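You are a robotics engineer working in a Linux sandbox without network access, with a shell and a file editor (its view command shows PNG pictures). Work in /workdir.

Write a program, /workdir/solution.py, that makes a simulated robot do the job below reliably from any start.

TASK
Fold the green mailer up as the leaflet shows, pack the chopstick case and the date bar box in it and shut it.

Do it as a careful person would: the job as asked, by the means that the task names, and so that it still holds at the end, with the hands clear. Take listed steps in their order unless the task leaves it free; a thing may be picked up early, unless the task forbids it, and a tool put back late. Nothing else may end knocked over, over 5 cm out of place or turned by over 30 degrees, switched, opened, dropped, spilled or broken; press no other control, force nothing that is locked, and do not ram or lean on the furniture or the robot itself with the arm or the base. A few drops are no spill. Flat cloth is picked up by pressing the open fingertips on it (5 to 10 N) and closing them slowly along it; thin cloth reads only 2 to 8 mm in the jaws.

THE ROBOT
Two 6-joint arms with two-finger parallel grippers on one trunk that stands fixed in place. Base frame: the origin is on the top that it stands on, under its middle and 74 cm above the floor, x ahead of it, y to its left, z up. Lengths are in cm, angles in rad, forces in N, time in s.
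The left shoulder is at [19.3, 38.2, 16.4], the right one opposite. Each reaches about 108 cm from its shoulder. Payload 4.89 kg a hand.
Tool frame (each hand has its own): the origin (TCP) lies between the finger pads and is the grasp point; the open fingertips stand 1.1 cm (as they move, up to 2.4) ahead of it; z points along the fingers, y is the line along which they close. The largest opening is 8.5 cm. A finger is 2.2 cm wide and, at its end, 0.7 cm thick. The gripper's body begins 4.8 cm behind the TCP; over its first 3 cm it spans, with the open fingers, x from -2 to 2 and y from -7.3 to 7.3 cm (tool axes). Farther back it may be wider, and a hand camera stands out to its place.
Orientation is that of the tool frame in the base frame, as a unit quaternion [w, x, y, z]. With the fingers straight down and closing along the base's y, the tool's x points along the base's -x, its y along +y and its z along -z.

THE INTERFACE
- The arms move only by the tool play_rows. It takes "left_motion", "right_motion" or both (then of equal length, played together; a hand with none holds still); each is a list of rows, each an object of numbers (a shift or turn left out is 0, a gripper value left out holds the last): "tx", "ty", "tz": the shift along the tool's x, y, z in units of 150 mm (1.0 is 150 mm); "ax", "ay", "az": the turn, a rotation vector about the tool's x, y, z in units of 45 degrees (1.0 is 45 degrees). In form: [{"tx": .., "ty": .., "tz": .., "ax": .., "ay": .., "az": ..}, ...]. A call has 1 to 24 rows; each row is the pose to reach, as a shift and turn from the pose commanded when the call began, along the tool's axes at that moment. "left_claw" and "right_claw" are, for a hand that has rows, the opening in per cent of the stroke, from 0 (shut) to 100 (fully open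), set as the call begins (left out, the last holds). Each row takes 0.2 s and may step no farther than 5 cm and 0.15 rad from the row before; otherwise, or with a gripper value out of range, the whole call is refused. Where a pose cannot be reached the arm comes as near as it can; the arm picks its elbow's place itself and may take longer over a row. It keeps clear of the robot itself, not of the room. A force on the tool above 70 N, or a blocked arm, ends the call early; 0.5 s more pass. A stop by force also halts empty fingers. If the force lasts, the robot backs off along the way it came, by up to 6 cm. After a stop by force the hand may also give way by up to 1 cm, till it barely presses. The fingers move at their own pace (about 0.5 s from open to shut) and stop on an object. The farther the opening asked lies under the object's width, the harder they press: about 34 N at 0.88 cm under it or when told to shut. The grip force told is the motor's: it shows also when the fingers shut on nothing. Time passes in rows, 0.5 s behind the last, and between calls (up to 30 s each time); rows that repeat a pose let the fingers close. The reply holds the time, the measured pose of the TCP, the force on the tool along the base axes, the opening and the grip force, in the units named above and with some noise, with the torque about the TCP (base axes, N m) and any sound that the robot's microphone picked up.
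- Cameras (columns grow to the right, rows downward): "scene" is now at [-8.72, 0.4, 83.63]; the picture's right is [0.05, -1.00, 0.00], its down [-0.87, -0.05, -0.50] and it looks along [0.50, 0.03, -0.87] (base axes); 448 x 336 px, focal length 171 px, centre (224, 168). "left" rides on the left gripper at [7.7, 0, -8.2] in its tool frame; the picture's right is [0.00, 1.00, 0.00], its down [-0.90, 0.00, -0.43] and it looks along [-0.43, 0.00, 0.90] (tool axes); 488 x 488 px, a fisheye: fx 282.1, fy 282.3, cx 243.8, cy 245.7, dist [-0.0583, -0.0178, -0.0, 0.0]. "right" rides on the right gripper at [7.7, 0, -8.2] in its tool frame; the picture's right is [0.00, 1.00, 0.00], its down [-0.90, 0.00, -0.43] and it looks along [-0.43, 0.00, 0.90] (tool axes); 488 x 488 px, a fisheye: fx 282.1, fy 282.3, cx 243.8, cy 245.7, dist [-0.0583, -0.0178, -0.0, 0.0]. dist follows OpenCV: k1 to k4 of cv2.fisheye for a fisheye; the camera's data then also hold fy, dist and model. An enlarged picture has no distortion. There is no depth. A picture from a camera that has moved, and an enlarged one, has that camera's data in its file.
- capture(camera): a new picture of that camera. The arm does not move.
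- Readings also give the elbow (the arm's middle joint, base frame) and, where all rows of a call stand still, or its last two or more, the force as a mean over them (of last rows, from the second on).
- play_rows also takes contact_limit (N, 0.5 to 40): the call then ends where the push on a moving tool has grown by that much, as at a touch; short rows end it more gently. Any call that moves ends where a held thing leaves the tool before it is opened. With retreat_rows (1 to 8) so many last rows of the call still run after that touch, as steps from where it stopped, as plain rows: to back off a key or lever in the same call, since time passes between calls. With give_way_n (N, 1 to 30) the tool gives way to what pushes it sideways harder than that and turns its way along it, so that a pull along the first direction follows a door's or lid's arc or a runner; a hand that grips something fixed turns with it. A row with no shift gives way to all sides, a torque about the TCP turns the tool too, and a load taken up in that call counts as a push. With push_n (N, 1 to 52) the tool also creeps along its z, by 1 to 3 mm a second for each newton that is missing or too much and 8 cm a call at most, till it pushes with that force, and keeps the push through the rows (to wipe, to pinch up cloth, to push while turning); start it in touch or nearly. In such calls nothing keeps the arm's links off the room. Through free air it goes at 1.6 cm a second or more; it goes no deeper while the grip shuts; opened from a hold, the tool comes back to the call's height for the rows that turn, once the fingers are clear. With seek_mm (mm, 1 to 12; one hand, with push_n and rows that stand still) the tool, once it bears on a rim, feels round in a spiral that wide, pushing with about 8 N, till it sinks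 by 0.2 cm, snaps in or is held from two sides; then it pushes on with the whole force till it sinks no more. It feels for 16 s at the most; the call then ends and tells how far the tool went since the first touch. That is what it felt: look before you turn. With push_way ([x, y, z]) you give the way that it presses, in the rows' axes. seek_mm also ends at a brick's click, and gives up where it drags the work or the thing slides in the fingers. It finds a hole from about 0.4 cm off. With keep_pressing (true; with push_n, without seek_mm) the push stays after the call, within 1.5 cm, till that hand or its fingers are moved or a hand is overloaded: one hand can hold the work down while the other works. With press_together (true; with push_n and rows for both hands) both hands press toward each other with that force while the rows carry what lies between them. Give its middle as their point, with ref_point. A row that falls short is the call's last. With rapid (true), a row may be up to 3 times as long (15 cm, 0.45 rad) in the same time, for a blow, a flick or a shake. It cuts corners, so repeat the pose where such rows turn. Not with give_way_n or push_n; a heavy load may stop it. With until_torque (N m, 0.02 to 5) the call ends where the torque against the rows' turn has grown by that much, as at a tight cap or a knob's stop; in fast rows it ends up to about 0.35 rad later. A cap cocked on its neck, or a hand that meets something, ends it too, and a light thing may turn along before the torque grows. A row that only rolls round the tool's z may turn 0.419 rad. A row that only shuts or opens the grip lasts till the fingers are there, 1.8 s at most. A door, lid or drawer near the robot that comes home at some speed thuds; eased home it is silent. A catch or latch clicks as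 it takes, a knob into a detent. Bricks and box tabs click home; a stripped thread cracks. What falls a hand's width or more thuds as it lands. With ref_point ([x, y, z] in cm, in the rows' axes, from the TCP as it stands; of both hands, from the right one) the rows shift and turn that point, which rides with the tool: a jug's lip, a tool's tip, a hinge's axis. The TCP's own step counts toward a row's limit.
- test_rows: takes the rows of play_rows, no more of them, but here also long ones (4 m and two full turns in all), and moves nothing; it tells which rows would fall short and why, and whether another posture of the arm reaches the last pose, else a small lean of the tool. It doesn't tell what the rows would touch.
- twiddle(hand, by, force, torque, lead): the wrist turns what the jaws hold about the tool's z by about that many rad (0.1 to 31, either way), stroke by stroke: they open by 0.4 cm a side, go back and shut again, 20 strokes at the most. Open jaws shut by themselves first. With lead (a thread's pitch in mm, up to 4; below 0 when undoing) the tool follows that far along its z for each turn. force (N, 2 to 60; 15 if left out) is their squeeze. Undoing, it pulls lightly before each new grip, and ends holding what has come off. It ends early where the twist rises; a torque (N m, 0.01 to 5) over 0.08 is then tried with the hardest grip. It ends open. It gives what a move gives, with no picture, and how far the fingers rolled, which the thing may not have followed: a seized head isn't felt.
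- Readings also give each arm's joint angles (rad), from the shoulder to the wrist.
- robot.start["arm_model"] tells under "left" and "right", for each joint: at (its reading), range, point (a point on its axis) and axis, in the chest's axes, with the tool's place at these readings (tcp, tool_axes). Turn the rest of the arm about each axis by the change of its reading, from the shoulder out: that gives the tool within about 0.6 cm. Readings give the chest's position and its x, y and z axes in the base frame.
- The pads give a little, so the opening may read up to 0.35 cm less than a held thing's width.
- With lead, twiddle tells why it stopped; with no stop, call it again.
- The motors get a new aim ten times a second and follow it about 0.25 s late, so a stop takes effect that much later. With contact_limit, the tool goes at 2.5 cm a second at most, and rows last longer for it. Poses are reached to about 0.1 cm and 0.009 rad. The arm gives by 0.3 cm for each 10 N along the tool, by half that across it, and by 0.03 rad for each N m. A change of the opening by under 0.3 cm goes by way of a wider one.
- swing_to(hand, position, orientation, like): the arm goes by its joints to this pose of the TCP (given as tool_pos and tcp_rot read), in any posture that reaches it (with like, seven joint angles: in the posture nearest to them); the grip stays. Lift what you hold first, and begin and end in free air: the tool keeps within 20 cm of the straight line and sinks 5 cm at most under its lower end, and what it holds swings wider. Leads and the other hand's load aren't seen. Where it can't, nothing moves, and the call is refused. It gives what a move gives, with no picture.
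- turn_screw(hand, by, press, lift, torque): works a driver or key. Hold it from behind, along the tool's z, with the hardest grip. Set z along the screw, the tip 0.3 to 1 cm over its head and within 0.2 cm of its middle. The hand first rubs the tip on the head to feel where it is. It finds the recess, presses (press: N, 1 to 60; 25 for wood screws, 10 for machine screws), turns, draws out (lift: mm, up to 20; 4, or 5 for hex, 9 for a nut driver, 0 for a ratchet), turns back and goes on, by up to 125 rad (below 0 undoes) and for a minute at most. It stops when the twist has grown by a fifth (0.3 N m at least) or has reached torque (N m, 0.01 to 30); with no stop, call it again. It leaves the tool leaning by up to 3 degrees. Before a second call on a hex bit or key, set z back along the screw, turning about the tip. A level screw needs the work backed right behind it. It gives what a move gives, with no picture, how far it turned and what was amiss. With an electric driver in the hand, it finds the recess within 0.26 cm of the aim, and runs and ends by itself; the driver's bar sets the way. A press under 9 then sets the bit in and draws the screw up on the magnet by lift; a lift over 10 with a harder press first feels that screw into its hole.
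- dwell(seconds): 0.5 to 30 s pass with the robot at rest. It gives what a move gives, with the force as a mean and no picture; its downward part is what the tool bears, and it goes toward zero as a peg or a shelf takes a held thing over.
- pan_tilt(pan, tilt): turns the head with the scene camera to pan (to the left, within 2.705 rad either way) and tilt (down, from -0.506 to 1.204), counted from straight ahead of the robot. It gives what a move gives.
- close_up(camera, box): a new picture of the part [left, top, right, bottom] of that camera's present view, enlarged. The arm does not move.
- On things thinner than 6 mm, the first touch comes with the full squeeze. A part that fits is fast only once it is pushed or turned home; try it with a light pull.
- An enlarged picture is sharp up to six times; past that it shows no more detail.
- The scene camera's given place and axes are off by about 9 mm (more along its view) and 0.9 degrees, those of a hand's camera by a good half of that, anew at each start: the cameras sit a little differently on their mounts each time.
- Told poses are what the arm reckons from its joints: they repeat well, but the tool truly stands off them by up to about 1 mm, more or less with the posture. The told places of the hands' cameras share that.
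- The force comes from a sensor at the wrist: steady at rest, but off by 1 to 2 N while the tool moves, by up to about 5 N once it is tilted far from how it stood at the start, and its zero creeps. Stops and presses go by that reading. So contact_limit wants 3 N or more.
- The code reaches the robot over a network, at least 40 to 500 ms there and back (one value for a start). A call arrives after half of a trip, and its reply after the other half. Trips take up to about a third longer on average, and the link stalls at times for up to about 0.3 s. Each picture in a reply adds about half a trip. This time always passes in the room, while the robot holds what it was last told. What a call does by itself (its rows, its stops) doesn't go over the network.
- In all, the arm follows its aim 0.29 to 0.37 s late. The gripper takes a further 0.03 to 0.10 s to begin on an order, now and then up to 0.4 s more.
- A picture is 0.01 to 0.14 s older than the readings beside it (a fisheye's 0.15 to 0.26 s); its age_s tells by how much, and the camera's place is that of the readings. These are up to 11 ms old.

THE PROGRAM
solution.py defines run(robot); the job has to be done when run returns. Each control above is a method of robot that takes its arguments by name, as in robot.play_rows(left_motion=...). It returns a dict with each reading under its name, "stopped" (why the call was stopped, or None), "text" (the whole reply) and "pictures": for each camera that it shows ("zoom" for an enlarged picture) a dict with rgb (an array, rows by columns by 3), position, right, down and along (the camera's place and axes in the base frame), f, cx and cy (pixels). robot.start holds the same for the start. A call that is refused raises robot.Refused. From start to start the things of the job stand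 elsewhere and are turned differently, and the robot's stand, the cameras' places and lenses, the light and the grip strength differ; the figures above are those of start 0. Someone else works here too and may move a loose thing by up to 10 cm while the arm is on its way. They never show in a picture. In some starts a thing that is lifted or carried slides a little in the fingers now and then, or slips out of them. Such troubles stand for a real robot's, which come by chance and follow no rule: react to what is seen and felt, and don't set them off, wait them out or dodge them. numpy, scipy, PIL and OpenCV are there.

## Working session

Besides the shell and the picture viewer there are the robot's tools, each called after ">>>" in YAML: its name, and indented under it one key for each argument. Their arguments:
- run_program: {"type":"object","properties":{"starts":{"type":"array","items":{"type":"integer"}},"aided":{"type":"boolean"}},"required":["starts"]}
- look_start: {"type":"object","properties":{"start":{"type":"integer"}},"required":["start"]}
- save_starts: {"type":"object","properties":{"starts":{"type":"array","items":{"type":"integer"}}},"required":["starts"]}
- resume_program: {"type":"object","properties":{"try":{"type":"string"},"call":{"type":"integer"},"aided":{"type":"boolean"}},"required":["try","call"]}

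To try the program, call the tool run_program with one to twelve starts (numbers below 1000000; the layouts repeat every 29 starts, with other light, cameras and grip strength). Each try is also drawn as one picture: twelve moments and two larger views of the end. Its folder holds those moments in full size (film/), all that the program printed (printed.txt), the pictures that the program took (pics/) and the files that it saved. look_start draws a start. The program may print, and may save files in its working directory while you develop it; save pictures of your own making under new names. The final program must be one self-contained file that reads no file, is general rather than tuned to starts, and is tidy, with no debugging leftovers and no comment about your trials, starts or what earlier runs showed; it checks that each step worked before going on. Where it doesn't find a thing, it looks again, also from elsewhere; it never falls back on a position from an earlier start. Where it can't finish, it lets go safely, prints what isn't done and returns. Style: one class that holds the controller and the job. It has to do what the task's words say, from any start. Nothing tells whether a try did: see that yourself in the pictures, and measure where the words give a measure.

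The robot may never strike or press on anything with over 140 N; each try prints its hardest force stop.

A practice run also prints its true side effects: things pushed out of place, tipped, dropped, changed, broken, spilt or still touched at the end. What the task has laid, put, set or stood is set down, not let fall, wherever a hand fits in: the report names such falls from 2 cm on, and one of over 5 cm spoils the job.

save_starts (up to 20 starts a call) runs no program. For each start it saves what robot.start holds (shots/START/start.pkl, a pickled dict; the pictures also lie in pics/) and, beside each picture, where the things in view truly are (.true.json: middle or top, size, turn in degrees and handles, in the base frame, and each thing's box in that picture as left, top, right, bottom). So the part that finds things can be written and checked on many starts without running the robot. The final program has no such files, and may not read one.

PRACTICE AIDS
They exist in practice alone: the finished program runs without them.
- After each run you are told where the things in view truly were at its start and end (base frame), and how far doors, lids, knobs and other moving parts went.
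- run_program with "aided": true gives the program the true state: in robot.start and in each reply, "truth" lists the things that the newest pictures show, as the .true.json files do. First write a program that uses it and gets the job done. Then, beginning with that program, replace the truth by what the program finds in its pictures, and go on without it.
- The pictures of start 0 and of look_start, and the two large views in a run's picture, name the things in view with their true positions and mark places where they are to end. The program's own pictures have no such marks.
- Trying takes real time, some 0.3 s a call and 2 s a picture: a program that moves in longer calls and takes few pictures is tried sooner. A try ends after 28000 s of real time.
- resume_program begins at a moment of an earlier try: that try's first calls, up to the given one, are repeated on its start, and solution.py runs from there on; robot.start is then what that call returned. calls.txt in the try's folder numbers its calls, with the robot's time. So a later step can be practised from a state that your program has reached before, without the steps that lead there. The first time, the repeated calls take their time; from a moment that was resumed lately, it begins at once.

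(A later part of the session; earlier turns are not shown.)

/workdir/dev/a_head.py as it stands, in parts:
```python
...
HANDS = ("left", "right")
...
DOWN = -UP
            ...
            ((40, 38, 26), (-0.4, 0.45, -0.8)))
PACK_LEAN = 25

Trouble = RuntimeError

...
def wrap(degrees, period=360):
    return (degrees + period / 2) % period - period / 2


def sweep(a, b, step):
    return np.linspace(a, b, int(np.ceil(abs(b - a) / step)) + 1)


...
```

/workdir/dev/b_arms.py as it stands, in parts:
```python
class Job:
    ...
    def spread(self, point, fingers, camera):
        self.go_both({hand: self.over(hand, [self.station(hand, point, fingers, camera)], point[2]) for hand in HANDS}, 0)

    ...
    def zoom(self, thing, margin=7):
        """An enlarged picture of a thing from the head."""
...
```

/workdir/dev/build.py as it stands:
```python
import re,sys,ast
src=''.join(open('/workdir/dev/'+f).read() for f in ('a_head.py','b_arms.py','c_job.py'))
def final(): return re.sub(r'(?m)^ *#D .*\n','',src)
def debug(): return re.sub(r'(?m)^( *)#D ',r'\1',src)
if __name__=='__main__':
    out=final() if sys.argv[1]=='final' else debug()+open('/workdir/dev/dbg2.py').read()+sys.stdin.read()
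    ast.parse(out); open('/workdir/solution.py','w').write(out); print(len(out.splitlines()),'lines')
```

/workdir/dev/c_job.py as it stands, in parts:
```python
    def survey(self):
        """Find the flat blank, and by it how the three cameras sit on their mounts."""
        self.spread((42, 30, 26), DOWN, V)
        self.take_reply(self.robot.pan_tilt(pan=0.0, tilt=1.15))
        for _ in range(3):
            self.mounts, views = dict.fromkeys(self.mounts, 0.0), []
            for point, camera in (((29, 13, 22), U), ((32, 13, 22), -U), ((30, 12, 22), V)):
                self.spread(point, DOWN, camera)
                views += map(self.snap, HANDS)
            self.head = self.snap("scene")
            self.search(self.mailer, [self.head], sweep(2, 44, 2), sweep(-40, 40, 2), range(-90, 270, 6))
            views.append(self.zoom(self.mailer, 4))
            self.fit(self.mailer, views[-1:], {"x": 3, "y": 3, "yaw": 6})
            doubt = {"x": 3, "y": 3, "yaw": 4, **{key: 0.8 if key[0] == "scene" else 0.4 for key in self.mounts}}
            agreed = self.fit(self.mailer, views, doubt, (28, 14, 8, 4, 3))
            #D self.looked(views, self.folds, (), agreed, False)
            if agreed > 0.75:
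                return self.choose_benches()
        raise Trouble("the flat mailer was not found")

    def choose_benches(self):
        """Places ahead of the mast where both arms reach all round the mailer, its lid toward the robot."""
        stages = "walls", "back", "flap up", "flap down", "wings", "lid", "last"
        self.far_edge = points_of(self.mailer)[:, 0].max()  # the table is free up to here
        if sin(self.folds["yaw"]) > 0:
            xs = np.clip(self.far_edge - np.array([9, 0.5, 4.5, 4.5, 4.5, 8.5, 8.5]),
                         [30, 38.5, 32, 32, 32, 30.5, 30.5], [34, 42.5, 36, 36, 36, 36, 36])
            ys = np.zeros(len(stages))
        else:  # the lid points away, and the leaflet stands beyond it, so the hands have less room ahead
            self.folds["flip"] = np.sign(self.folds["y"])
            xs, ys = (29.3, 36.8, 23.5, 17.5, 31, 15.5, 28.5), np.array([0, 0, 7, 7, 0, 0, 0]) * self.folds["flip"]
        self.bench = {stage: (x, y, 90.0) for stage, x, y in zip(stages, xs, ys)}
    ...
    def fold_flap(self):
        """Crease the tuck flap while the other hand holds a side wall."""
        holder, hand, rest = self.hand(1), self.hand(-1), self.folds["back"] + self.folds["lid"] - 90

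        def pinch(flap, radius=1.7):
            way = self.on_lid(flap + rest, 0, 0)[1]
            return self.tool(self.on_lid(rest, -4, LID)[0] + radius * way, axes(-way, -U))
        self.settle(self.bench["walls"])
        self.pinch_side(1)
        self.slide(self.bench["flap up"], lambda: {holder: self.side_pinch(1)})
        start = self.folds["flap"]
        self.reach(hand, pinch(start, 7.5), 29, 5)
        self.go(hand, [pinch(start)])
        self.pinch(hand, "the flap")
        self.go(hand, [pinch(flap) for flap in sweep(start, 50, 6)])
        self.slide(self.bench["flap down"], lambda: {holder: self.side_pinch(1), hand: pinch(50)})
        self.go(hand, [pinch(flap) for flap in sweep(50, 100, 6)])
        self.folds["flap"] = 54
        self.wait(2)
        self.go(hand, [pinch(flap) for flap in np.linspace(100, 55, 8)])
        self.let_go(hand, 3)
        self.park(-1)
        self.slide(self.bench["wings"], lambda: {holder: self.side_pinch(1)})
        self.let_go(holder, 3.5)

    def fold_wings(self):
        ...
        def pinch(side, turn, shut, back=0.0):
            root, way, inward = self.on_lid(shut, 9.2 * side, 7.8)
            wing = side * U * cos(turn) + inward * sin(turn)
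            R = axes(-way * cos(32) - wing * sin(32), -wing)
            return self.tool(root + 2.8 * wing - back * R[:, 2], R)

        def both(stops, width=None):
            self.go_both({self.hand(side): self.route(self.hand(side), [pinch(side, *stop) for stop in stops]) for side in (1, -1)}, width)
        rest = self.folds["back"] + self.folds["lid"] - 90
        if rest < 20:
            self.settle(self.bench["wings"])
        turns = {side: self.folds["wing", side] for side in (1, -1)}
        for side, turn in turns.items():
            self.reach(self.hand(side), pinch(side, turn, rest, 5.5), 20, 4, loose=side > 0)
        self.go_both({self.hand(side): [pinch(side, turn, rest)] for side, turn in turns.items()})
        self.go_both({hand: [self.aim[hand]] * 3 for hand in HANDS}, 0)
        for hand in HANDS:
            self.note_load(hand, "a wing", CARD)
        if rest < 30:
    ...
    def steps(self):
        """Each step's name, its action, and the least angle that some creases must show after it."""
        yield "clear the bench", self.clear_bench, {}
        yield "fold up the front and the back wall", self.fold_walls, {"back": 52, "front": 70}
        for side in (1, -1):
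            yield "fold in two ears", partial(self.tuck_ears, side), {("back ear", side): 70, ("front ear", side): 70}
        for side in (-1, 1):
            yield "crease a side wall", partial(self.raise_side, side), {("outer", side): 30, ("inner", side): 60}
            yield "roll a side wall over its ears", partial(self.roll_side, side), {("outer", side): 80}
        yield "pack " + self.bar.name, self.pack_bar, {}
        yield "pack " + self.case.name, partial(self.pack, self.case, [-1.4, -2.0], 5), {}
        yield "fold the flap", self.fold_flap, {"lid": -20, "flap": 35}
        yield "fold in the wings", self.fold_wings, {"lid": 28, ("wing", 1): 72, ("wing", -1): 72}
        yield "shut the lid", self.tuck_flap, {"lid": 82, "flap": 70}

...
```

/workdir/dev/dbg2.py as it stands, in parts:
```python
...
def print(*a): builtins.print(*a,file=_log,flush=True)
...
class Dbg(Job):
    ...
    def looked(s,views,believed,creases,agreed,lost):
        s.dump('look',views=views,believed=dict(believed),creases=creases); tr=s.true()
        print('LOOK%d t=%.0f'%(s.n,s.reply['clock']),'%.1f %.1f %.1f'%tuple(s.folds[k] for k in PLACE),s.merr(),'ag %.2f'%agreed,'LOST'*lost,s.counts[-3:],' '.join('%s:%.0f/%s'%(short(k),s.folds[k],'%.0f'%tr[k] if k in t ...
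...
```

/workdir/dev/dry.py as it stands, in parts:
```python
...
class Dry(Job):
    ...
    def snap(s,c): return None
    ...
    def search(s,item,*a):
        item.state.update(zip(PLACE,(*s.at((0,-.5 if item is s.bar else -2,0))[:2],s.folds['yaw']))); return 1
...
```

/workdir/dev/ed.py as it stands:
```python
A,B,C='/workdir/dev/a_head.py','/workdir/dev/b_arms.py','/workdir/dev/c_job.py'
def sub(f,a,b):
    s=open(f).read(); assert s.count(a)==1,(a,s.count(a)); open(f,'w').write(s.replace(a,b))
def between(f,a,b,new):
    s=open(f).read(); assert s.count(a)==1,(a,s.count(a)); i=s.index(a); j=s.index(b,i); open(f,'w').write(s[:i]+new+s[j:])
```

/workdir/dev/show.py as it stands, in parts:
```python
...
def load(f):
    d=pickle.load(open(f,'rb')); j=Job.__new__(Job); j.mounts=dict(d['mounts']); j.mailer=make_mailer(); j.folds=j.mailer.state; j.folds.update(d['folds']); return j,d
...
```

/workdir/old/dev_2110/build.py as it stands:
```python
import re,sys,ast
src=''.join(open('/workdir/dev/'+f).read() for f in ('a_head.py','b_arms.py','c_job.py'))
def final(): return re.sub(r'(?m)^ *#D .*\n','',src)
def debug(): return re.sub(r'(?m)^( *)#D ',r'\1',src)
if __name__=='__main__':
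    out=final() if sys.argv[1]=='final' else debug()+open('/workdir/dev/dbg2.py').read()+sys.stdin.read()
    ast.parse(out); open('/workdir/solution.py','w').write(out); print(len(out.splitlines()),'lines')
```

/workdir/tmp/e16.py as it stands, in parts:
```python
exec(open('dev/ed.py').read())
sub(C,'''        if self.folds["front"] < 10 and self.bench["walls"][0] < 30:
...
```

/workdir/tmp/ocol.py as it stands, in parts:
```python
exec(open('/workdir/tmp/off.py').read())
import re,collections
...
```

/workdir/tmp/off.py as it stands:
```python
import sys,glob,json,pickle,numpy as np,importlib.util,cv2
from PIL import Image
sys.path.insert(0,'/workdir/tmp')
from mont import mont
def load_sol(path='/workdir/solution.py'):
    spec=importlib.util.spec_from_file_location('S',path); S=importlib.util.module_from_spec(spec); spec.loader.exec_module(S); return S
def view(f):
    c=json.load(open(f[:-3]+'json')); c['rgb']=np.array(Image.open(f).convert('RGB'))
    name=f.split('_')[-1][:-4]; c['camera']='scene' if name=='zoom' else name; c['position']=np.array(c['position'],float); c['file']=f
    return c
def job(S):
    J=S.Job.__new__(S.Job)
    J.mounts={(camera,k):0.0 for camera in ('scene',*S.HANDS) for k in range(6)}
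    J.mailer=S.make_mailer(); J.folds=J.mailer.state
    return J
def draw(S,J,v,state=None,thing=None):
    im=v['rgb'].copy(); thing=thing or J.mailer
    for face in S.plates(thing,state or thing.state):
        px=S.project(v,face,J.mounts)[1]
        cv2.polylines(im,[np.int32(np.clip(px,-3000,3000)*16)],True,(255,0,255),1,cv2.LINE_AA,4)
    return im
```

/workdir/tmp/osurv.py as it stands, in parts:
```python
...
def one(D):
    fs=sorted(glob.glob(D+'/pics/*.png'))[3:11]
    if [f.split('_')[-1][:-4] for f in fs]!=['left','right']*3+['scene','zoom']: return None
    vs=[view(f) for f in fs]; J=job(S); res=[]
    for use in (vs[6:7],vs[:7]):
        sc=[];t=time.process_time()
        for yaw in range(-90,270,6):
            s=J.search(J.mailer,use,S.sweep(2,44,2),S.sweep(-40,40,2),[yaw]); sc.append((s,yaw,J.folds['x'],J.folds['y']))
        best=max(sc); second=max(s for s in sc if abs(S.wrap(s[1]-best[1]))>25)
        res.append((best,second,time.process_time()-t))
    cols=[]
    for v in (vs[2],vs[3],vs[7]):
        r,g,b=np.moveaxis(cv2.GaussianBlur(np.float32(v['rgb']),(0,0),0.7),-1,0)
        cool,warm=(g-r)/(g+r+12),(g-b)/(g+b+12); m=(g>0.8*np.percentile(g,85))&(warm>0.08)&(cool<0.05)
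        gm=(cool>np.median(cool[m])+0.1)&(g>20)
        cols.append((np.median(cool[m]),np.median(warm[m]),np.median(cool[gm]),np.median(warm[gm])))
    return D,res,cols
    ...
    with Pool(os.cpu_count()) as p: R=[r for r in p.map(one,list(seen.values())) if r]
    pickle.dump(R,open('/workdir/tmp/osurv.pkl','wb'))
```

```bash
cd /workdir && sed -n 1,32p dev/c_job.py && python3 - <<'E'
exec(open('dev/ed.py').read())
s=open(C).read()
a=s.index('        for _ in range(3):\n            self.mounts, views = dict.fromkeys'); b=s.index('        raise Trouble("the flat mailer was not found")')
new='''        doubt = {"x": 3, "y": 3, "yaw": 4, **{key: 0.8 if key[0] == "scene" else 0.4 for key in self.mounts}}
        for _ in range(3):
            views, yaws = [], range(-90, 270, 6)
            for point, camera in (((29, 13, 22), U), ((32, 13, 22), -U), ((30, 12, 22), V)):
                self.spread(point, DOWN, camera)
                views += map(self.snap, HANDS)
            self.head = self.snap("scene")
            for _ in range(3):  # where the arms hide a part of it, the blank may seem to be turned another way
                self.mounts = dict.fromkeys(self.mounts, 0.0)
                self.search(self.mailer, [self.head, *views], sweep(2, 44, 2), sweep(-40, 40, 2), yaws)
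                yaws = [yaw for yaw in yaws if abs(wrap(yaw - self.folds["yaw"])) > 10]
                enlarged = self.zoom(self.mailer, 4)
                self.fit(self.mailer, [enlarged], {"x": 3, "y": 3, "yaw": 6})
                agreed = self.fit(self.mailer, [*views, enlarged], doubt, (28, 14, 8, 4, 3))
                #D self.looked([*views, enlarged], self.folds, (), agreed, False)
                if agreed > 0.75:
                    return self.choose_benches()
'''
open(C,'w').write(s[:a]+new+s[b:])
sub(A,'PACK_LEAN = 25\n','PACK_LEAN = 25\nFLAP_REST = 54  # the creased flap springs back to this angle\n')
sub(C,'self.folds["flap"] = 54','self.folds["flap"] = FLAP_REST')
sub(C,'''        rest = self.folds["back"] + self.folds["lid"] - 90
        if rest < 20:
''','''        self.folds["flap"] = FLAP_REST  # on the upright lid it is seen face on, so its angle reads only roughly
        rest = self.folds["back"] + self.folds["lid"] - 90
        if rest < 20:
''')
sub(C,'{"lid": -20, "flap": 35}','{"lid": -20, "flap": 16}')
E
python3 dev/build.py final; cat > tmp/osurv2.py <<'E'
exec(open('/workdir/tmp/off.py').read())
import os
from multiprocessing import Pool
S=load_sol(); np.set_printoptions(precision=2,suppress=True,linewidth=200)
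def one(D):
    vs=[view(f) for f in sorted(glob.glob(D+'/pics/*.png'))[3:11]]
    J=job(S); it=iter(vs[:7]); log=[]
    class R:
        def pan_tilt(s,**k): return {}
    J.robot=R(); J.take_reply=lambda r:None; J.spread=lambda *a:None; J.snap=lambda c:next(it); J.zoom=lambda *a:vs[7]
    fit=J.fit
    def f(*a,**k):
        r=fit(*a,**k); log.append(round(float(r),2)); return r
    J.fit=f
    try: J.survey()
    except Exception as e: log.append(repr(e))
    return D[-14:],log,np.array([J.folds[k] for k in S.PLACE])
if __name__=='__main__':
    Ds=[r[0] for r in pickle.load(open('/workdir/tmp/osurv.pkl','rb'))]
    with Pool(2) as p: R=p.map(one,Ds)
    for r in sorted(R,key=lambda r:(-len(r[1]),r[1][1]))[:10]: print(r)
    print([r for r in R if '1038' in r[0]])
E
OMP_NUM_THREADS=1 OPENBLAS_NUM_THREADS=1 timeout 570 python3 tmp/osurv2.py
```

```text
    def survey(self):
        """Find the flat blank, and by it how the three cameras sit on their mounts."""
        self.spread((42, 30, 26), DOWN, V)
        self.take_reply(self.robot.pan_tilt(pan=0.0, tilt=1.15))
        for _ in range(3):
            self.mounts, views = dict.fromkeys(self.mounts, 0.0), []
            for point, camera in (((29, 13, 22), U), ((32, 13, 22), -U), ((30, 12, 22), V)):
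                self.spread(point, DOWN, camera)
                views += map(self.snap, HANDS)
            self.head = self.snap("scene")
            self.search(self.mailer, [self.head], sweep(2, 44, 2), sweep(-40, 40, 2), range(-90, 270, 6))
            views.append(self.zoom(self.mailer, 4))
            self.fit(self.mailer, views[-1:], {"x": 3, "y": 3, "yaw": 6})
            doubt = {"x": 3, "y": 3, "yaw": 4, **{key: 0.8 if key[0] == "scene" else 0.4 for key in self.mounts}}
            agreed = self.fit(self.mailer, views, doubt, (28, 14, 8, 4, 3))
            #D self.looked(views, self.folds, (), agreed, False)
            if agreed > 0.75:
                return self.choose_benches()
        raise Trouble("the flat mailer was not found")

    def choose_benches(self):
        """Places ahead of the mast where both arms reach all round the mailer, its lid toward the robot."""
        stages = "walls", "back", "flap up", "flap down", "wings", "lid", "last"
        self.far_edge = points_of(self.mailer)[:, 0].max()  # the table is free up to here
        if sin(self.folds["yaw"]) > 0:
            xs = np.clip(self.far_edge - np.array([9, 0.5, 4.5, 4.5, 4.5, 8.5, 8.5]),
                         [30, 38.5, 32, 32, 32, 30.5, 30.5], [34, 42.5, 36, 36, 36, 36, 36])
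            ys = np.zeros(len(stages))
        else:  # the lid points away, and the leaflet stands beyond it, so the hands have less room ahead
            self.folds["flip"] = np.sign(self.folds["y"])
            xs, ys = (29.3, 36.8, 23.5, 17.5, 31, 15.5, 28.5), np.array([0, 0, 7, 7, 0, 0, 0]) * self.folds["flip"]
        self.bench = {stage: (x, y, 90.0) for stage, x, y in zip(stages, xs, ys)}
1346 lines
('s/048_start102', [0.94, 0.87], array([  9.94, -17.25, 260.92]))
('/053_start1030', [1.0, 0.89], array([  9.91, -17.4 , 261.04]))
('ns/048_start44', [1.0, 0.91], array([  9.98, -17.41, 261.11]))
('ns/047_start81', [0.9, 0.91], array([ 11.46, -23.46, -93.83]))
('/051_start1001', [0.99, 0.91], array([  9.92, -17.33, 261.05]))
('ns/048_start83', [0.98, 0.92], array([ 12.07,  18.32, 260.03]))
('s/048_start131', [0.93, 0.92], array([  9.93, -17.55, 261.47]))
('s/052_start160', [0.99, 0.92], array([  9.9 , -17.58, 261.29]))
('ns/038_start11', [0.99, 0.93], array([ 26.15,  -7.22, 113.78]))
('ns/048_start54', [0.99, 0.93], array([ 11.91,  18.19, 260.98]))
[('/053_start1038', [0.06, 1.0], array([ 11.43, -23.25, 265.49]))]
```

```bash
cd /workdir && awk 'length>140{print FILENAME": "FNR": "length}' solution.py; cp solution.py tmp/final_054.py; md5sum solution.py
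```

```text
a298d9d7a52c31f9f1d9fdd9ed52fdb1  solution.py
```

>>> run_program:
  starts: [1021,1022,1023,1024,1025,1026,1027,1028,1029,1044,1049,1067]

```text
start 1021: the program ran to its end; ended at 831 s after 388 calls; force stops 0; side effects: none; picture: runs/054_start1021/film.png
truly, at the start (base frame, cm): green mailer middle [23.7, -9.4, 0.2], turned 70.0 degrees; chopstick case middle [23.4, -43.8, 1.0], turned 23.0 degrees; green mailer inside top [23.3, -9.3, 0.3], turned 70.0 degrees; date bar box middle [17.4, 27.6, 1.0], turned -34.0 degrees; green mailer right front ear middle [37.1, -0.6, 0.2], turned to -0.0 degrees (shut 90.0, open 0.0); green mailer front wall middle [32.8, -12.7, 0.2], turned to 0.0 degrees (shut 90.0, open 0.0); green mailer right inner wall middle [30.8, 10.4, 0.2], turned to 0.0 degrees (shut 90.0, open 0.0); green mailer right wall top middle [29.6, 7.0, 0.2], turned to 0.0 degrees (shut 90.0, open 0.0); green mailer right outer wall middle [28.3, 3.5, 0.2], turned to 0.0 degrees (shut 90.0, open 0.0); mug middle [-22.5, -62.0, 4.8], turned 78.0 degrees
truly, at the end (base frame, cm): green mailer right wall top middle [32.0, 10.4, 6.8], turned to 91.3 degrees (shut 90.0, open 0.0); green mailer left wall top middle [30.2, -9.5, 6.8], turned to 91.1 degrees (shut 90.0, open 0.0); green mailer right outer wall middle [32.1, 10.8, 3.5], turned to 89.6 degrees (shut 90.0, open 0.0); green mailer right lid wing middle [31.9, 9.7, 4.1], turned to 88.1 degrees (shut 90.0, open 0.0); green mailer right inner wall middle [32.0, 10.1, 3.5], turned to 89.1 degrees (shut 90.0, open 0.0); green mailer left outer wall middle [30.2, -9.8, 3.5], turned to 89.6 degrees (shut 90.0, open 0.0); green mailer left lid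 wing middle [30.2, -8.8, 4.1], turned to 88.1 degrees (shut 90.0, open 0.0); green mailer left inner wall middle [30.2, -9.2, 3.5], turned to 89.3 degrees (shut 90.0, open 0.0); green mailer lid middle [31.0, 0.5, 6.6], turned to 91.6 degrees (shut 90.0, open 0.0); green mailer front wall middle [37.7, -0.1, 3.5], turned to 87.0 degrees (shut 90.0, open 0.0); green mailer tuck flap middle [37.2, -0.1, 3.4], turned to 87.9 degrees (shut 90.0, open 0.0); green mailer back wall middle [24.8, 1.0, 3.5], turned to 90.5 degrees (shut 90.0, open 0.0)
truly, parts that move: green mailer right front ear turns from 90 (shut) to 0 (open) degrees: -0 at the start, -11.5 to 160 on the way, 89.5 at the end; green mailer front wall turns from 90 (shut) to 0 (open) degrees: 0 at the start, 0 to 140.5 on the way, 87 at the end; green mailer right inner wall turns from 90 (shut) to 0 (open) degrees: 0 at the start, 0 to 154.2 on the way, 89.1 at the end; green mailer right wall top turns from 90 (shut) to 0 (open) degrees: 0 at the start, 0 to 96.9 on the way, 91.3 at the end; green mailer right outer wall turns from 90 (shut) to 0 (open) degrees: 0 at the start, 0 to 90.5 on the way, 89.6 at the end; green mailer left front ear turns from 90 (shut) to 0 (open) degrees: -0 at the start, -11.5 to 160.2 on the way, 89.5 at the end; green mailer left outer wall turns from 90 (shut) to 0 (open) degrees: 0 at the start, -0.1 to 90.5 on the way, 89.6 at the end; green mailer left wall top turns from 90 (shut) to 0 (open) degrees: 0 at the start, -0.2 to 97 on the way, 91.1 at the end

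start 1022: the program ran to its end; ended at 940 s after 544 calls; force stops 0; side effects: none; picture: runs/054_start1022/film.png
truly, at the start (base frame, cm): green mailer middle [21.1, -7.8, 0.2], turned 55.0 degrees; chopstick case middle [27.0, -36.6, 1.0], turned 98.0 degrees; green mailer inside top [20.7, -7.6, 0.3], turned 55.0 degrees; date bar box middle [1.9, 28.1, 1.0], turned 3.0 degrees
truly, at the end (base frame, cm): green mailer right wall top middle [32.0, 10.2, 6.9], turned to 90.4 degrees (shut 90.0, open 0.0); green mailer left wall top middle [30.6, -9.8, 6.9], turned to 90.4 degrees (shut 90.0, open 0.0); green mailer left front ear middle [34.2, -10.1, 3.4], turned to 89.6 degrees (shut 90.0, open 0.0); green mailer right outer wall middle [32.1, 10.5, 3.5], turned to 89.6 degrees (shut 90.0, open 0.0); green mailer right lid wing middle [31.5, 9.5, 4.1], turned to 88.1 degrees (shut 90.0, open 0.0); green mailer right inner wall middle [32.0, 9.9, 3.5], turned to 90.0 degrees (shut 90.0, open 0.0); green mailer left outer wall middle [30.6, -10.1, 3.5], turned to 89.6 degrees (shut 90.0, open 0.0); green mailer left lid wing middle [30.2, -9.0, 4.1], turned to 88.1 degrees (shut 90.0, open 0.0); green mailer left inner wall middle [30.7, -9.5, 3.5], turned to 90.0 degrees (shut 90.0, open 0.0); green mailer lid middle [30.9, 0.2, 6.6], turned to 94.6 degrees (shut 90.0, open 0.0); green mailer front wall middle [37.8, -0.3, 3.5], turned to 89.4 degrees (shut 90.0, open 0.0); green mailer tuck flap middle [37.3, -0.2, 3.4], turned to 84.6 degrees (shut 90.0, open 0.0); green mailer back wall middle [24.8, 0.6, 3.5], turned to 87.5 degrees (shut 90.0, open 0.0)
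truly, parts that move: green mailer front wall turns from 90 (shut) to 0 (open) degrees: 0 at the start, 0 to 140.2 on the way, 89.4 at the end; green mailer left front ear turns from 90 (shut) to 0 (open) degrees: -0 at the start, -11 to 159.4 on the way, 89.6 at the end; green mailer right inner wall turns from 90 (shut) to 0 (open) degrees: 0 at the start, -0.1 to 154.2 on the way, 90 at the end; green mailer right wall top turns from 90 (shut) to 0 (open) degrees: 0 at the start, -0.1 to 95.4 on the way, 90.4 at the end; green mailer right front ear turns from 90 (shut) to 0 (open) degrees: -0 at the start, -11 to 159.2 on the way, 90 at the end; green mailer right outer wall turns from 90 (shut) to 0 (open) degrees: 0 at the start, -0.1 to 90.5 on the way, 89.6 at the end; green mailer right back ear turns from 90 (shut) to 0 (open) degrees: 0 at the start, 0 to 159.8 on the way, 89.6 at the end; green mailer left outer wall turns from 90 (shut) to 0 (open) degrees: 0 at the start, -0.1 to 90.5 on the way, 89.6 at the end
Starting a step again: the date bar box could not be taken
Starting a step again: the panel's edge was not felt

start 1023: the program ran to its end; ended at 842 s after 418 calls; force stops 0; side effects: none; picture: runs/054_start1023/film.png
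truly, at the start (base frame, cm): green mailer middle [26.5, -7.2, 0.2], turned 83.0 degrees; chopstick case middle [22.7, -41.1, 1.0], turned 131.0 degrees; green mailer inside top [26.1, -7.2, 0.3], turned 83.0 degrees; date bar box middle [19.4, 30.5, 1.0], turned -35.0 degrees; green mailer right front ear middle [37.7, 4.3, 0.2], turned to -0.0 degrees (shut 90.0, open 0.0); green mailer front wall middle [36.2, -8.4, 0.2], turned to 0.0 degrees (shut 90.0, open 0.0); green mailer right wall top middle [28.7, 10.0, 0.2], turned to 0.0 degrees (shut 90.0, open 0.0); green mailer right outer wall middle [28.3, 6.4, 0.2], turned to 0.0 degrees (shut 90.0, open 0.0); green mailer right inner wall middle [29.2, 13.6, 0.2], turned to 0.0 degrees (shut 90.0, open 0.0)
truly, at the end (base frame, cm): green mailer right wall top middle [33.1, 10.0, 6.9], turned to 90.1 degrees (shut 90.0, open 0.0); green mailer left wall top middle [32.0, -10.0, 6.9], turned to 89.9 degrees (shut 90.0, open 0.0); green mailer right outer wall middle [33.1, 10.4, 3.5], turned to 89.6 degrees (shut 90.0, open 0.0); green mailer right lid wing middle [32.7, 9.3, 4.1], turned to 88.1 degrees (shut 90.0, open 0.0); green mailer right inner wall middle [33.1, 9.7, 3.6], turned to 90.2 degrees (shut 90.0, open 0.0); green mailer left outer wall middle [32.0, -10.3, 3.5], turned to 89.6 degrees (shut 90.0, open 0.0); green mailer left lid wing middle [31.7, -9.2, 4.1], turned to 88.1 degrees (shut 90.0, open 0.0); green mailer left inner wall middle [32.0, -9.7, 3.6], turned to 90.5 degrees (shut 90.0, open 0.0); green mailer lid middle [32.2, 0.0, 6.6], turned to 93.7 degrees (shut 90.0, open 0.0); green mailer front wall middle [39.0, -0.3, 3.5], turned to 89.4 degrees (shut 90.0, open 0.0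); green mailer tuck flap middle [38.5, -0.3, 3.4], turned to 85.6 degrees (shut 90.0, open 0.0); green mailer back wall middle [26.1, 0.4, 3.5], turned to 88.4 degrees (shut 90.0, open 0.0)
truly, parts that move: green mailer right front ear turns from 90 (shut) to 0 (open) degrees: -0 at the start, -10.1 to 159.8 on the way, 89.5 at the end; green mailer front wall turns from 90 (shut) to 0 (open) degrees: 0 at the start, 0 to 139.8 on the way, 89.4 at the end; green mailer right wall top turns from 90 (shut) to 0 (open) degrees: 0 at the start, -0.1 to 95.1 on the way, 90.1 at the end; green mailer right outer wall turns from 90 (shut) to 0 (open) degrees: 0 at the start, 0 to 90.5 on the way, 89.6 at the end; green mailer right inner wall turns from 90 (shut) to 0 (open) degrees: 0 at the start, 0 to 154.2 on the way, 90.2 at the end; green mailer left front ear turns from 90 (shut) to 0 (open) degrees: -0 at the start, -10.1 to 159 on the way, 89.6 at the end; green mailer left inner wall turns from 90 (shut) to 0 (open) degrees: 0 at the start, 0 to 154.2 on the way, 90.5 at the end; green mailer left wall top turns from 90 (shut) to 0 (open) degrees: 0 at the start, 0 to 95.2 on the way, 89.9 at the end

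start 1024: the program ran to its end; ended at 813 s after 458 calls; force stops 0; side effects: none; picture: runs/054_start1024/film.png
truly, at the start (base frame, cm): green mailer middle [24.8, 11.2, 0.2], turned 94.0 degrees; chopstick case middle [8.2, -22.8, 1.0], turned -163.0 degrees; green mailer inside top [24.4, 11.2, 0.3], turned 94.0 degrees; date bar box middle [26.0, 46.2, 1.0], turned 144.0 degrees; green mailer left front ear middle [35.4, -0.9, 0.2], turned to -0.0 degrees (shut 90.0, open 0.0); green mailer front wall middle [34.5, 11.9, 0.2], turned to 0.0 degrees (shut 90.0, open 0.0); green mailer left outer wall middle [25.9, -2.5, 0.2], turned to 0.0 degrees (shut 90.0, open 0.0); green mailer left wall top middle [26.2, -6.1, 0.2], turned to 0.0 degrees (shut 90.0, open 0.0); green mailer left inner wall middle [26.4, -9.8, 0.2], turned to 0.0 degrees (shut 90.0, open 0.0)
truly, at the end (base frame, cm): green mailer right wall top middle [31.0, 10.0, 6.8], turned to 91.5 degrees (shut 90.0, open 0.0); green mailer left wall top middle [29.5, -10.0, 6.8], turned to 92.0 degrees (shut 90.0, open 0.0); green mailer right outer wall middle [31.0, 10.3, 3.5], turned to 89.6 degrees (shut 90.0, open 0.0); green mailer right lid wing middle [30.7, 9.3, 4.1], turned to 88.1 degrees (shut 90.0, open 0.0); green mailer right inner wall middle [31.0, 9.7, 3.5], turned to 88.9 degrees (shut 90.0, open 0.0); green mailer left outer wall middle [29.5, -10.3, 3.5], turned to 89.6 degrees (shut 90.0, open 0.0); green mailer left lid wing middle [29.3, -9.2, 4.1], turned to 88.1 degrees (shut 90.0, open 0.0); green mailer left inner wall middle [29.5, -9.7, 3.5], turned to 88.4 degrees (shut 90.0, open 0.0); green mailer lid middle [30.0, 0.0, 6.6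], turned to 92.6 degrees (shut 90.0, open 0.0); green mailer front wall middle [36.7, -0.5, 3.5], turned to 88.9 degrees (shut 90.0, open 0.0); green mailer tuck flap middle [36.3, -0.4, 3.4], turned to 86.9 degrees (shut 90.0, open 0.0); green mailer back wall middle [23.8, 0.5, 3.5], turned to 89.5 degrees (shut 90.0, open 0.0)
truly, parts that move: green mailer left front ear turns from 90 (shut) to 0 (open) degrees: -0 at the start, -10.7 to 157.8 on the way, 89.5 at the end; green mailer front wall turns from 90 (shut) to 0 (open) degrees: 0 at the start, 0 to 140.1 on the way, 88.9 at the end; green mailer left outer wall turns from 90 (shut) to 0 (open) degrees: 0 at the start, -0.1 to 90.4 on the way, 89.6 at the end; green mailer left wall top turns from 90 (shut) to 0 (open) degrees: 0 at the start, 0 to 96.8 on the way, 92 at the end; green mailer left inner wall turns from 90 (shut) to 0 (open) degrees: 0 at the start, 0 to 154.3 on the way, 88.4 at the end; green mailer right front ear turns from 90 (shut) to 0 (open) degrees: -0 at the start, -10.7 to 159.8 on the way, 89.5 at the end; green mailer right wall top turns from 90 (shut) to 0 (open) degrees: 0 at the start, -0.1 to 96.8 on the way, 91.5 at the end; green mailer right inner wall turns from 90 (shut) to 0 (open) degrees: 0 at the start, 0 to 154.2 on the way, 88.9 at the end
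Starting a step again: the date bar box has slipped out of the jaws

start 1025: the program ran to its end; ended at 747 s after 411 calls; force stops 0; side effects: none; picture: runs/054_start1025/film.png
truly, at the start (base frame, cm): green mailer middle [22.9, 7.7, 0.2], turned 82.0 degrees; chopstick case middle [6.3, -20.8, 1.0], turned -78.0 degrees; green mailer inside top [22.5, 7.7, 0.3], turned 82.0 degrees; date bar box middle [24.0, 44.3, 1.0], turned 54.0 degrees; green mailer front wall middle [32.6, 6.3, 0.2], turned to 0.0 degrees (shut 90.0, open 0.0); green mailer left front ear middle [30.6, -6.4, 0.2], turned to -0.0 degrees (shut 90.0, open 0.0); green mailer right front ear middle [34.3, 19.0, 0.2], turned to -0.0 degrees (shut 90.0, open 0.0); green mailer left outer wall middle [21.0, -5.9, 0.2], turned to 0.0 degrees (shut 90.0, open 0.0); green mailer left wall top middle [20.5, -9.5, 0.2], turned to 0.0 degrees (shut 90.0, open 0.0); green mailer right outer wall middle [24.9, 21.2, 0.2], turned to 0.0 degrees (shut 90.0, open 0.0); orange lipstick middle [10.0, 122.0, 3.2], turned 90.0 degrees; green mailer left inner wall middle [20.0, -13.1, 0.2], turned to 0.0 degrees (shut 90.0, open 0.0); green mailer right wall top middle [25.4, 24.9, 0.2], turned to 0.0 degrees (shut 90.0, open 0.0); green mailer back wall middle [13.3, 9.1, 0.2], turned to -0.0 degrees (shut 90.0, open 0.0); green mailer right inner wall middle [25.9, 28.5, 0.2], turned to 0.0 degrees (shut 90.0, open 0.0); green mailer left back ear middle [11.6, -3.7, 0.2], turned to 0.0 degrees (shut 90.0, open 0.0)
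truly, at the end (base frame, cm): green mailer right wall top middle [31.1, 10.3, 6.8], turned to 91.0 degrees (shut 90.0, open 0.0); green mailer left wall top middle [29.4, -9.7, 6.8], turned to 91.1 degrees (shut 90.0, open 0.0); green mailer right outer wall middle [31.2, 10.6, 3.5], turned to 89.6 degrees (shut 90.0, open 0.0); green mailer right lid wing middle [30.9, 9.6, 4.1], turned to 88.1 degrees (shut 90.0, open 0.0); green mailer right inner wall middle [31.1, 10.0, 3.5], turned to 89.3 degrees (shut 90.0, open 0.0); green mailer left outer wall middle [29.4, -10.0, 3.5], turned to 89.6 degrees (shut 90.0, open 0.0); green mailer left lid wing middle [29.3, -8.9, 4.1], turned to 88.1 degrees (shut 90.0, open 0.0); green mailer left inner wall middle [29.4, -9.3, 3.5], turned to 89.3 degrees (shut 90.0, open 0.0); green mailer lid middle [30.1, 0.3, 6.6], turned to 92.7 degrees (shut 90.0, open 0.0); green mailer front wall middle [36.8, -0.2, 3.5], turned to 88.4 degrees (shut 90.0, open 0.0); green mailer tuck flap middle [36.3, -0.2, 3.4], turned to 86.7 degrees (shut 90.0, open 0.0); green mailer back wall middle [23.9, 0.9, 3.5], turned to 89.4 degrees (shut 90.0, open 0.0)
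truly, parts that move: green mailer front wall turns from 90 (shut) to 0 (open) degrees: 0 at the start, 0 to 139.7 on the way, 88.4 at the end; green mailer left front ear turns from 90 (shut) to 0 (open) degrees: -0 at the start, -9.8 to 159.1 on the way, 89.5 at the end; green mailer right front ear turns from 90 (shut) to 0 (open) degrees: -0 at the start, -9.8 to 159.1 on the way, 89.5 at the end; green mailer left outer wall turns from 90 (shut) to 0 (open) degrees: 0 at the start, 0 to 90.4 on the way, 89.6 at the end; green mailer left wall top turns from 90 (shut) to 0 (open) degrees: 0 at the start, 0 to 96.8 on the way, 91.1 at the end; green mailer right outer wall turns from 90 (shut) to 0 (open) degrees: 0 at the start, -0.1 to 90.5 on the way, 89.6 at the end; green mailer left inner wall turns from 90 (shut) to 0 (open) degrees: 0 at the start, 0 to 154.2 on the way, 89.3 at the end; green mailer right wall top turns from 90 (shut) to 0 (open) degrees: 0 at the start, -0.1 to 96.9 on the way, 91 at the end

start 1026: the program ran to its end; ended at 733 s after 414 calls; force stops 0; side effects: none; picture: runs/054_start1026/film.png
truly, at the start (base frame, cm): green mailer middle [26.2, -7.1, 0.2], turned 113.0 degrees; chopstick case middle [23.6, -37.5, 1.0], turned 165.0 degrees; green mailer inside top [25.9, -7.3, 0.3], turned 113.0 degrees; date bar box middle [19.5, 36.1, 1.0], turned -131.0 degrees; green mailer right front ear middle [29.9, 8.5, 0.2], turned to -0.0 degrees (shut 90.0, open 0.0); green mailer front wall middle [35.2, -3.2, 0.2], turned to 0.0 degrees (shut 90.0, open 0.0); green mailer left front ear middle [40.2, -15.1, 0.2], turned to -0.0 degrees (shut 90.0, open 0.0); green mailer right outer wall middle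 [20.8, 5.5, 0.2], turned to 0.0 degrees (shut 90.0, open 0.0); green mailer right wall top middle [19.3, 8.8, 0.2], turned to 0.0 degrees (shut 90.0, open 0.0); green mailer right inner wall middle [17.9, 12.2, 0.2], turned to 0.0 degrees (shut 90.0, open 0.0)
truly, at the end (base frame, cm): green mailer right wall top middle [35.5, 10.2, 6.8], turned to 91.0 degrees (shut 90.0, open 0.0); green mailer left wall top middle [33.2, -9.7, 6.8], turned to 91.3 degrees (shut 90.0, open 0.0); green mailer right outer wall middle [35.5, 10.5, 3.5], turned to 89.6 degrees (shut 90.0, open 0.0); green mailer right lid wing middle [35.2, 9.5, 4.1], turned to 88.1 degrees (shut 90.0, open 0.0); green mailer right inner wall middle [35.4, 9.9, 3.5], turned to 89.4 degrees (shut 90.0, open 0.0); green mailer left outer wall middle [33.2, -10.0, 3.5], turned to 89.6 degrees (shut 90.0, open 0.0); green mailer left lid wing middle [33.1, -9.0, 4.1], turned to 88.1 degrees (shut 90.0, open 0.0); green mailer left inner wall middle [33.2, -9.4, 3.5], turned to 89.0 degrees (shut 90.0, open 0.0); green mailer lid middle [34.1, 0.3, 6.6], turned to 92.6 degrees (shut 90.0, open 0.0); green mailer front wall middle [40.9, -0.5, 3.5], turned to 87.1 degrees (shut 90.0, open 0.0); green mailer tuck flap middle [40.4, -0.4, 3.4], turned to 86.8 degrees (shut 90.0, open 0.0); green mailer back wall middle [28.0, 1.0, 3.5], turned to 89.6 degrees (shut 90.0, open 0.0)
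truly, parts that move: green mailer right front ear turns from 90 (shut) to 0 (open) degrees: -0 at the start, -10.3 to 158.4 on the way, 89.6 at the end; green mailer front wall turns from 90 (shut) to 0 (open) degrees: 0 at the start, 0 to 139.9 on the way, 87.1 at the end; green mailer left front ear turns from 90 (shut) to 0 (open) degrees: -0 at the start, -10.3 to 158.8 on the way, 89.5 at the end; green mailer right outer wall turns from 90 (shut) to 0 (open) degrees: 0 at the start, -0.1 to 90.5 on the way, 89.6 at the end; green mailer right wall top turns from 90 (shut) to 0 (open) degrees: 0 at the start, -0.1 to 96.7 on the way, 91 at the end; green mailer right inner wall turns from 90 (shut) to 0 (open) degrees: 0 at the start, 0 to 154.2 on the way, 89.4 at the end; green mailer left inner wall turns from 90 (shut) to 0 (open) degrees: 0 at the start, 0 to 154.2 on the way, 89 at the end; green mailer left wall top turns from 90 (shut) to 0 (open) degrees: 0 at the start, 0 to 96.7 on the way, 91.3 at the end

start 1027: the program ran to its end; ended at 723 s after 410 calls; force stops 0; side effects: none; picture: runs/054_start1027/film.png
truly, at the start (base frame, cm): green mailer middle [24.9, 0.6, 0.2], turned 83.0 degrees; chopstick case middle [3.7, -27.5, 1.0], turned 166.0 degrees; green mailer inside top [24.5, 0.7, 0.3], turned 83.0 degrees; date bar box middle [29.0, 41.9, 1.0], turned 20.0 degrees; green mailer right front ear middle [36.0, 12.2, 0.2], turned to -0.0 degrees (shut 90.0, open 0.0); green mailer right inner wall middle [27.4, 21.5, 0.2], turned to 0.0 degrees (shut 90.0, open 0.0)
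truly, at the end (base frame, cm): green mailer right wall top middle [31.0, 10.3, 6.8], turned to 91.2 degrees (shut 90.0, open 0.0); green mailer left wall top middle [29.3, -9.7, 6.8], turned to 91.1 degrees (shut 90.0, open 0.0); green mailer right outer wall middle [31.0, 10.6, 3.5], turned to 89.6 degrees (shut 90.0, open 0.0); green mailer right lid wing middle [30.8, 9.6, 4.1], turned to 88.1 degrees (shut 90.0, open 0.0); green mailer right inner wall middle [30.9, 10.0, 3.5], turned to 89.2 degrees (shut 90.0, open 0.0); green mailer left outer wall middle [29.3, -10.0, 3.5], turned to 89.6 degrees (shut 90.0, open 0.0); green mailer left lid wing middle [29.3, -8.9, 4.1], turned to 88.1 degrees (shut 90.0, open 0.0); green mailer left inner wall middle [29.4, -9.3, 3.5], turned to 89.2 degrees (shut 90.0, open 0.0); green mailer lid middle [30.1, 0.3, 6.6], turned to 91.4 degrees (shut 90.0, open 0.0); green mailer front wall middle [36.7, -0.2, 3.5], turned to 87.1 degrees (shut 90.0, open 0.0); green mailer tuck flap middle [36.2, -0.2, 3.4], turned to 88.1 degrees (shut 90.0, open 0.0); green mailer back wall middle [23.8, 0.8, 3.5], turned to 90.7 degrees (shut 90.0, open 0.0)
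truly, parts that move: green mailer right front ear turns from 90 (shut) to 0 (open) degrees: -0 at the start, -9.8 to 158.9 on the way, 89.6 at the end; green mailer right inner wall turns from 90 (shut) to 0 (open) degrees: 0 at the start, 0 to 154.2 on the way, 89.2 at the end; green mailer left front ear turns from 90 (shut) to 0 (open) degrees: -0 at the start, -9.8 to 157.8 on the way, 89.5 at the end; green mailer right wall top turns from 90 (shut) to 0 (open) degrees: 0 at the start, -0.4 to 96.7 on the way, 91.2 at the end; green mailer left inner wall turns from 90 (shut) to 0 (open) degrees: 0 at the start, 0 to 154.2 on the way, 89.2 at the end; green mailer right outer wall turns from 90 (shut) to 0 (open) degrees: 0 at the start, -0.1 to 90.5 on the way, 89.6 at the end; green mailer left wall top turns from 90 (shut) to 0 (open) degrees: 0 at the start, 0 to 96.7 on the way, 91.1 at the end; green mailer left outer wall turns from 90 (shut) to 0 (open) degrees: 0 at the start, -0.1 to 90.5 on the way, 89.6 at the end

start 1028: the program ran to its end; ended at 761 s after 410 calls; force stops 0; side effects: none; picture: runs/054_start1028/film.png
truly, at the start (base frame, cm): green mailer middle [26.2, 4.2, 0.2], turned 107.0 degrees; chopstick case middle [20.8, -36.7, 1.0], turned 30.0 degrees; green mailer inside top [25.8, 4.1, 0.3], turned 107.0 degrees; date bar box middle [4.8, 26.1, 1.0], turned 28.0 degrees; green mailer left inner wall middle [32.3, -15.9, 0.2], turned to 0.0 degrees (shut 90.0, open 0.0); green mailer left front ear middle [39.1, -5.3, 0.2], turned to -0.0 degrees (shut 90.0, open 0.0); green mailer left wall top middle [31.2, -12.4, 0.2], turned to 0.0 degrees (shut 90.0, open 0.0); green mailer left outer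 wall middle [30.2, -8.9, 0.2], turned to 0.0 degrees (shut 90.0, open 0.0)
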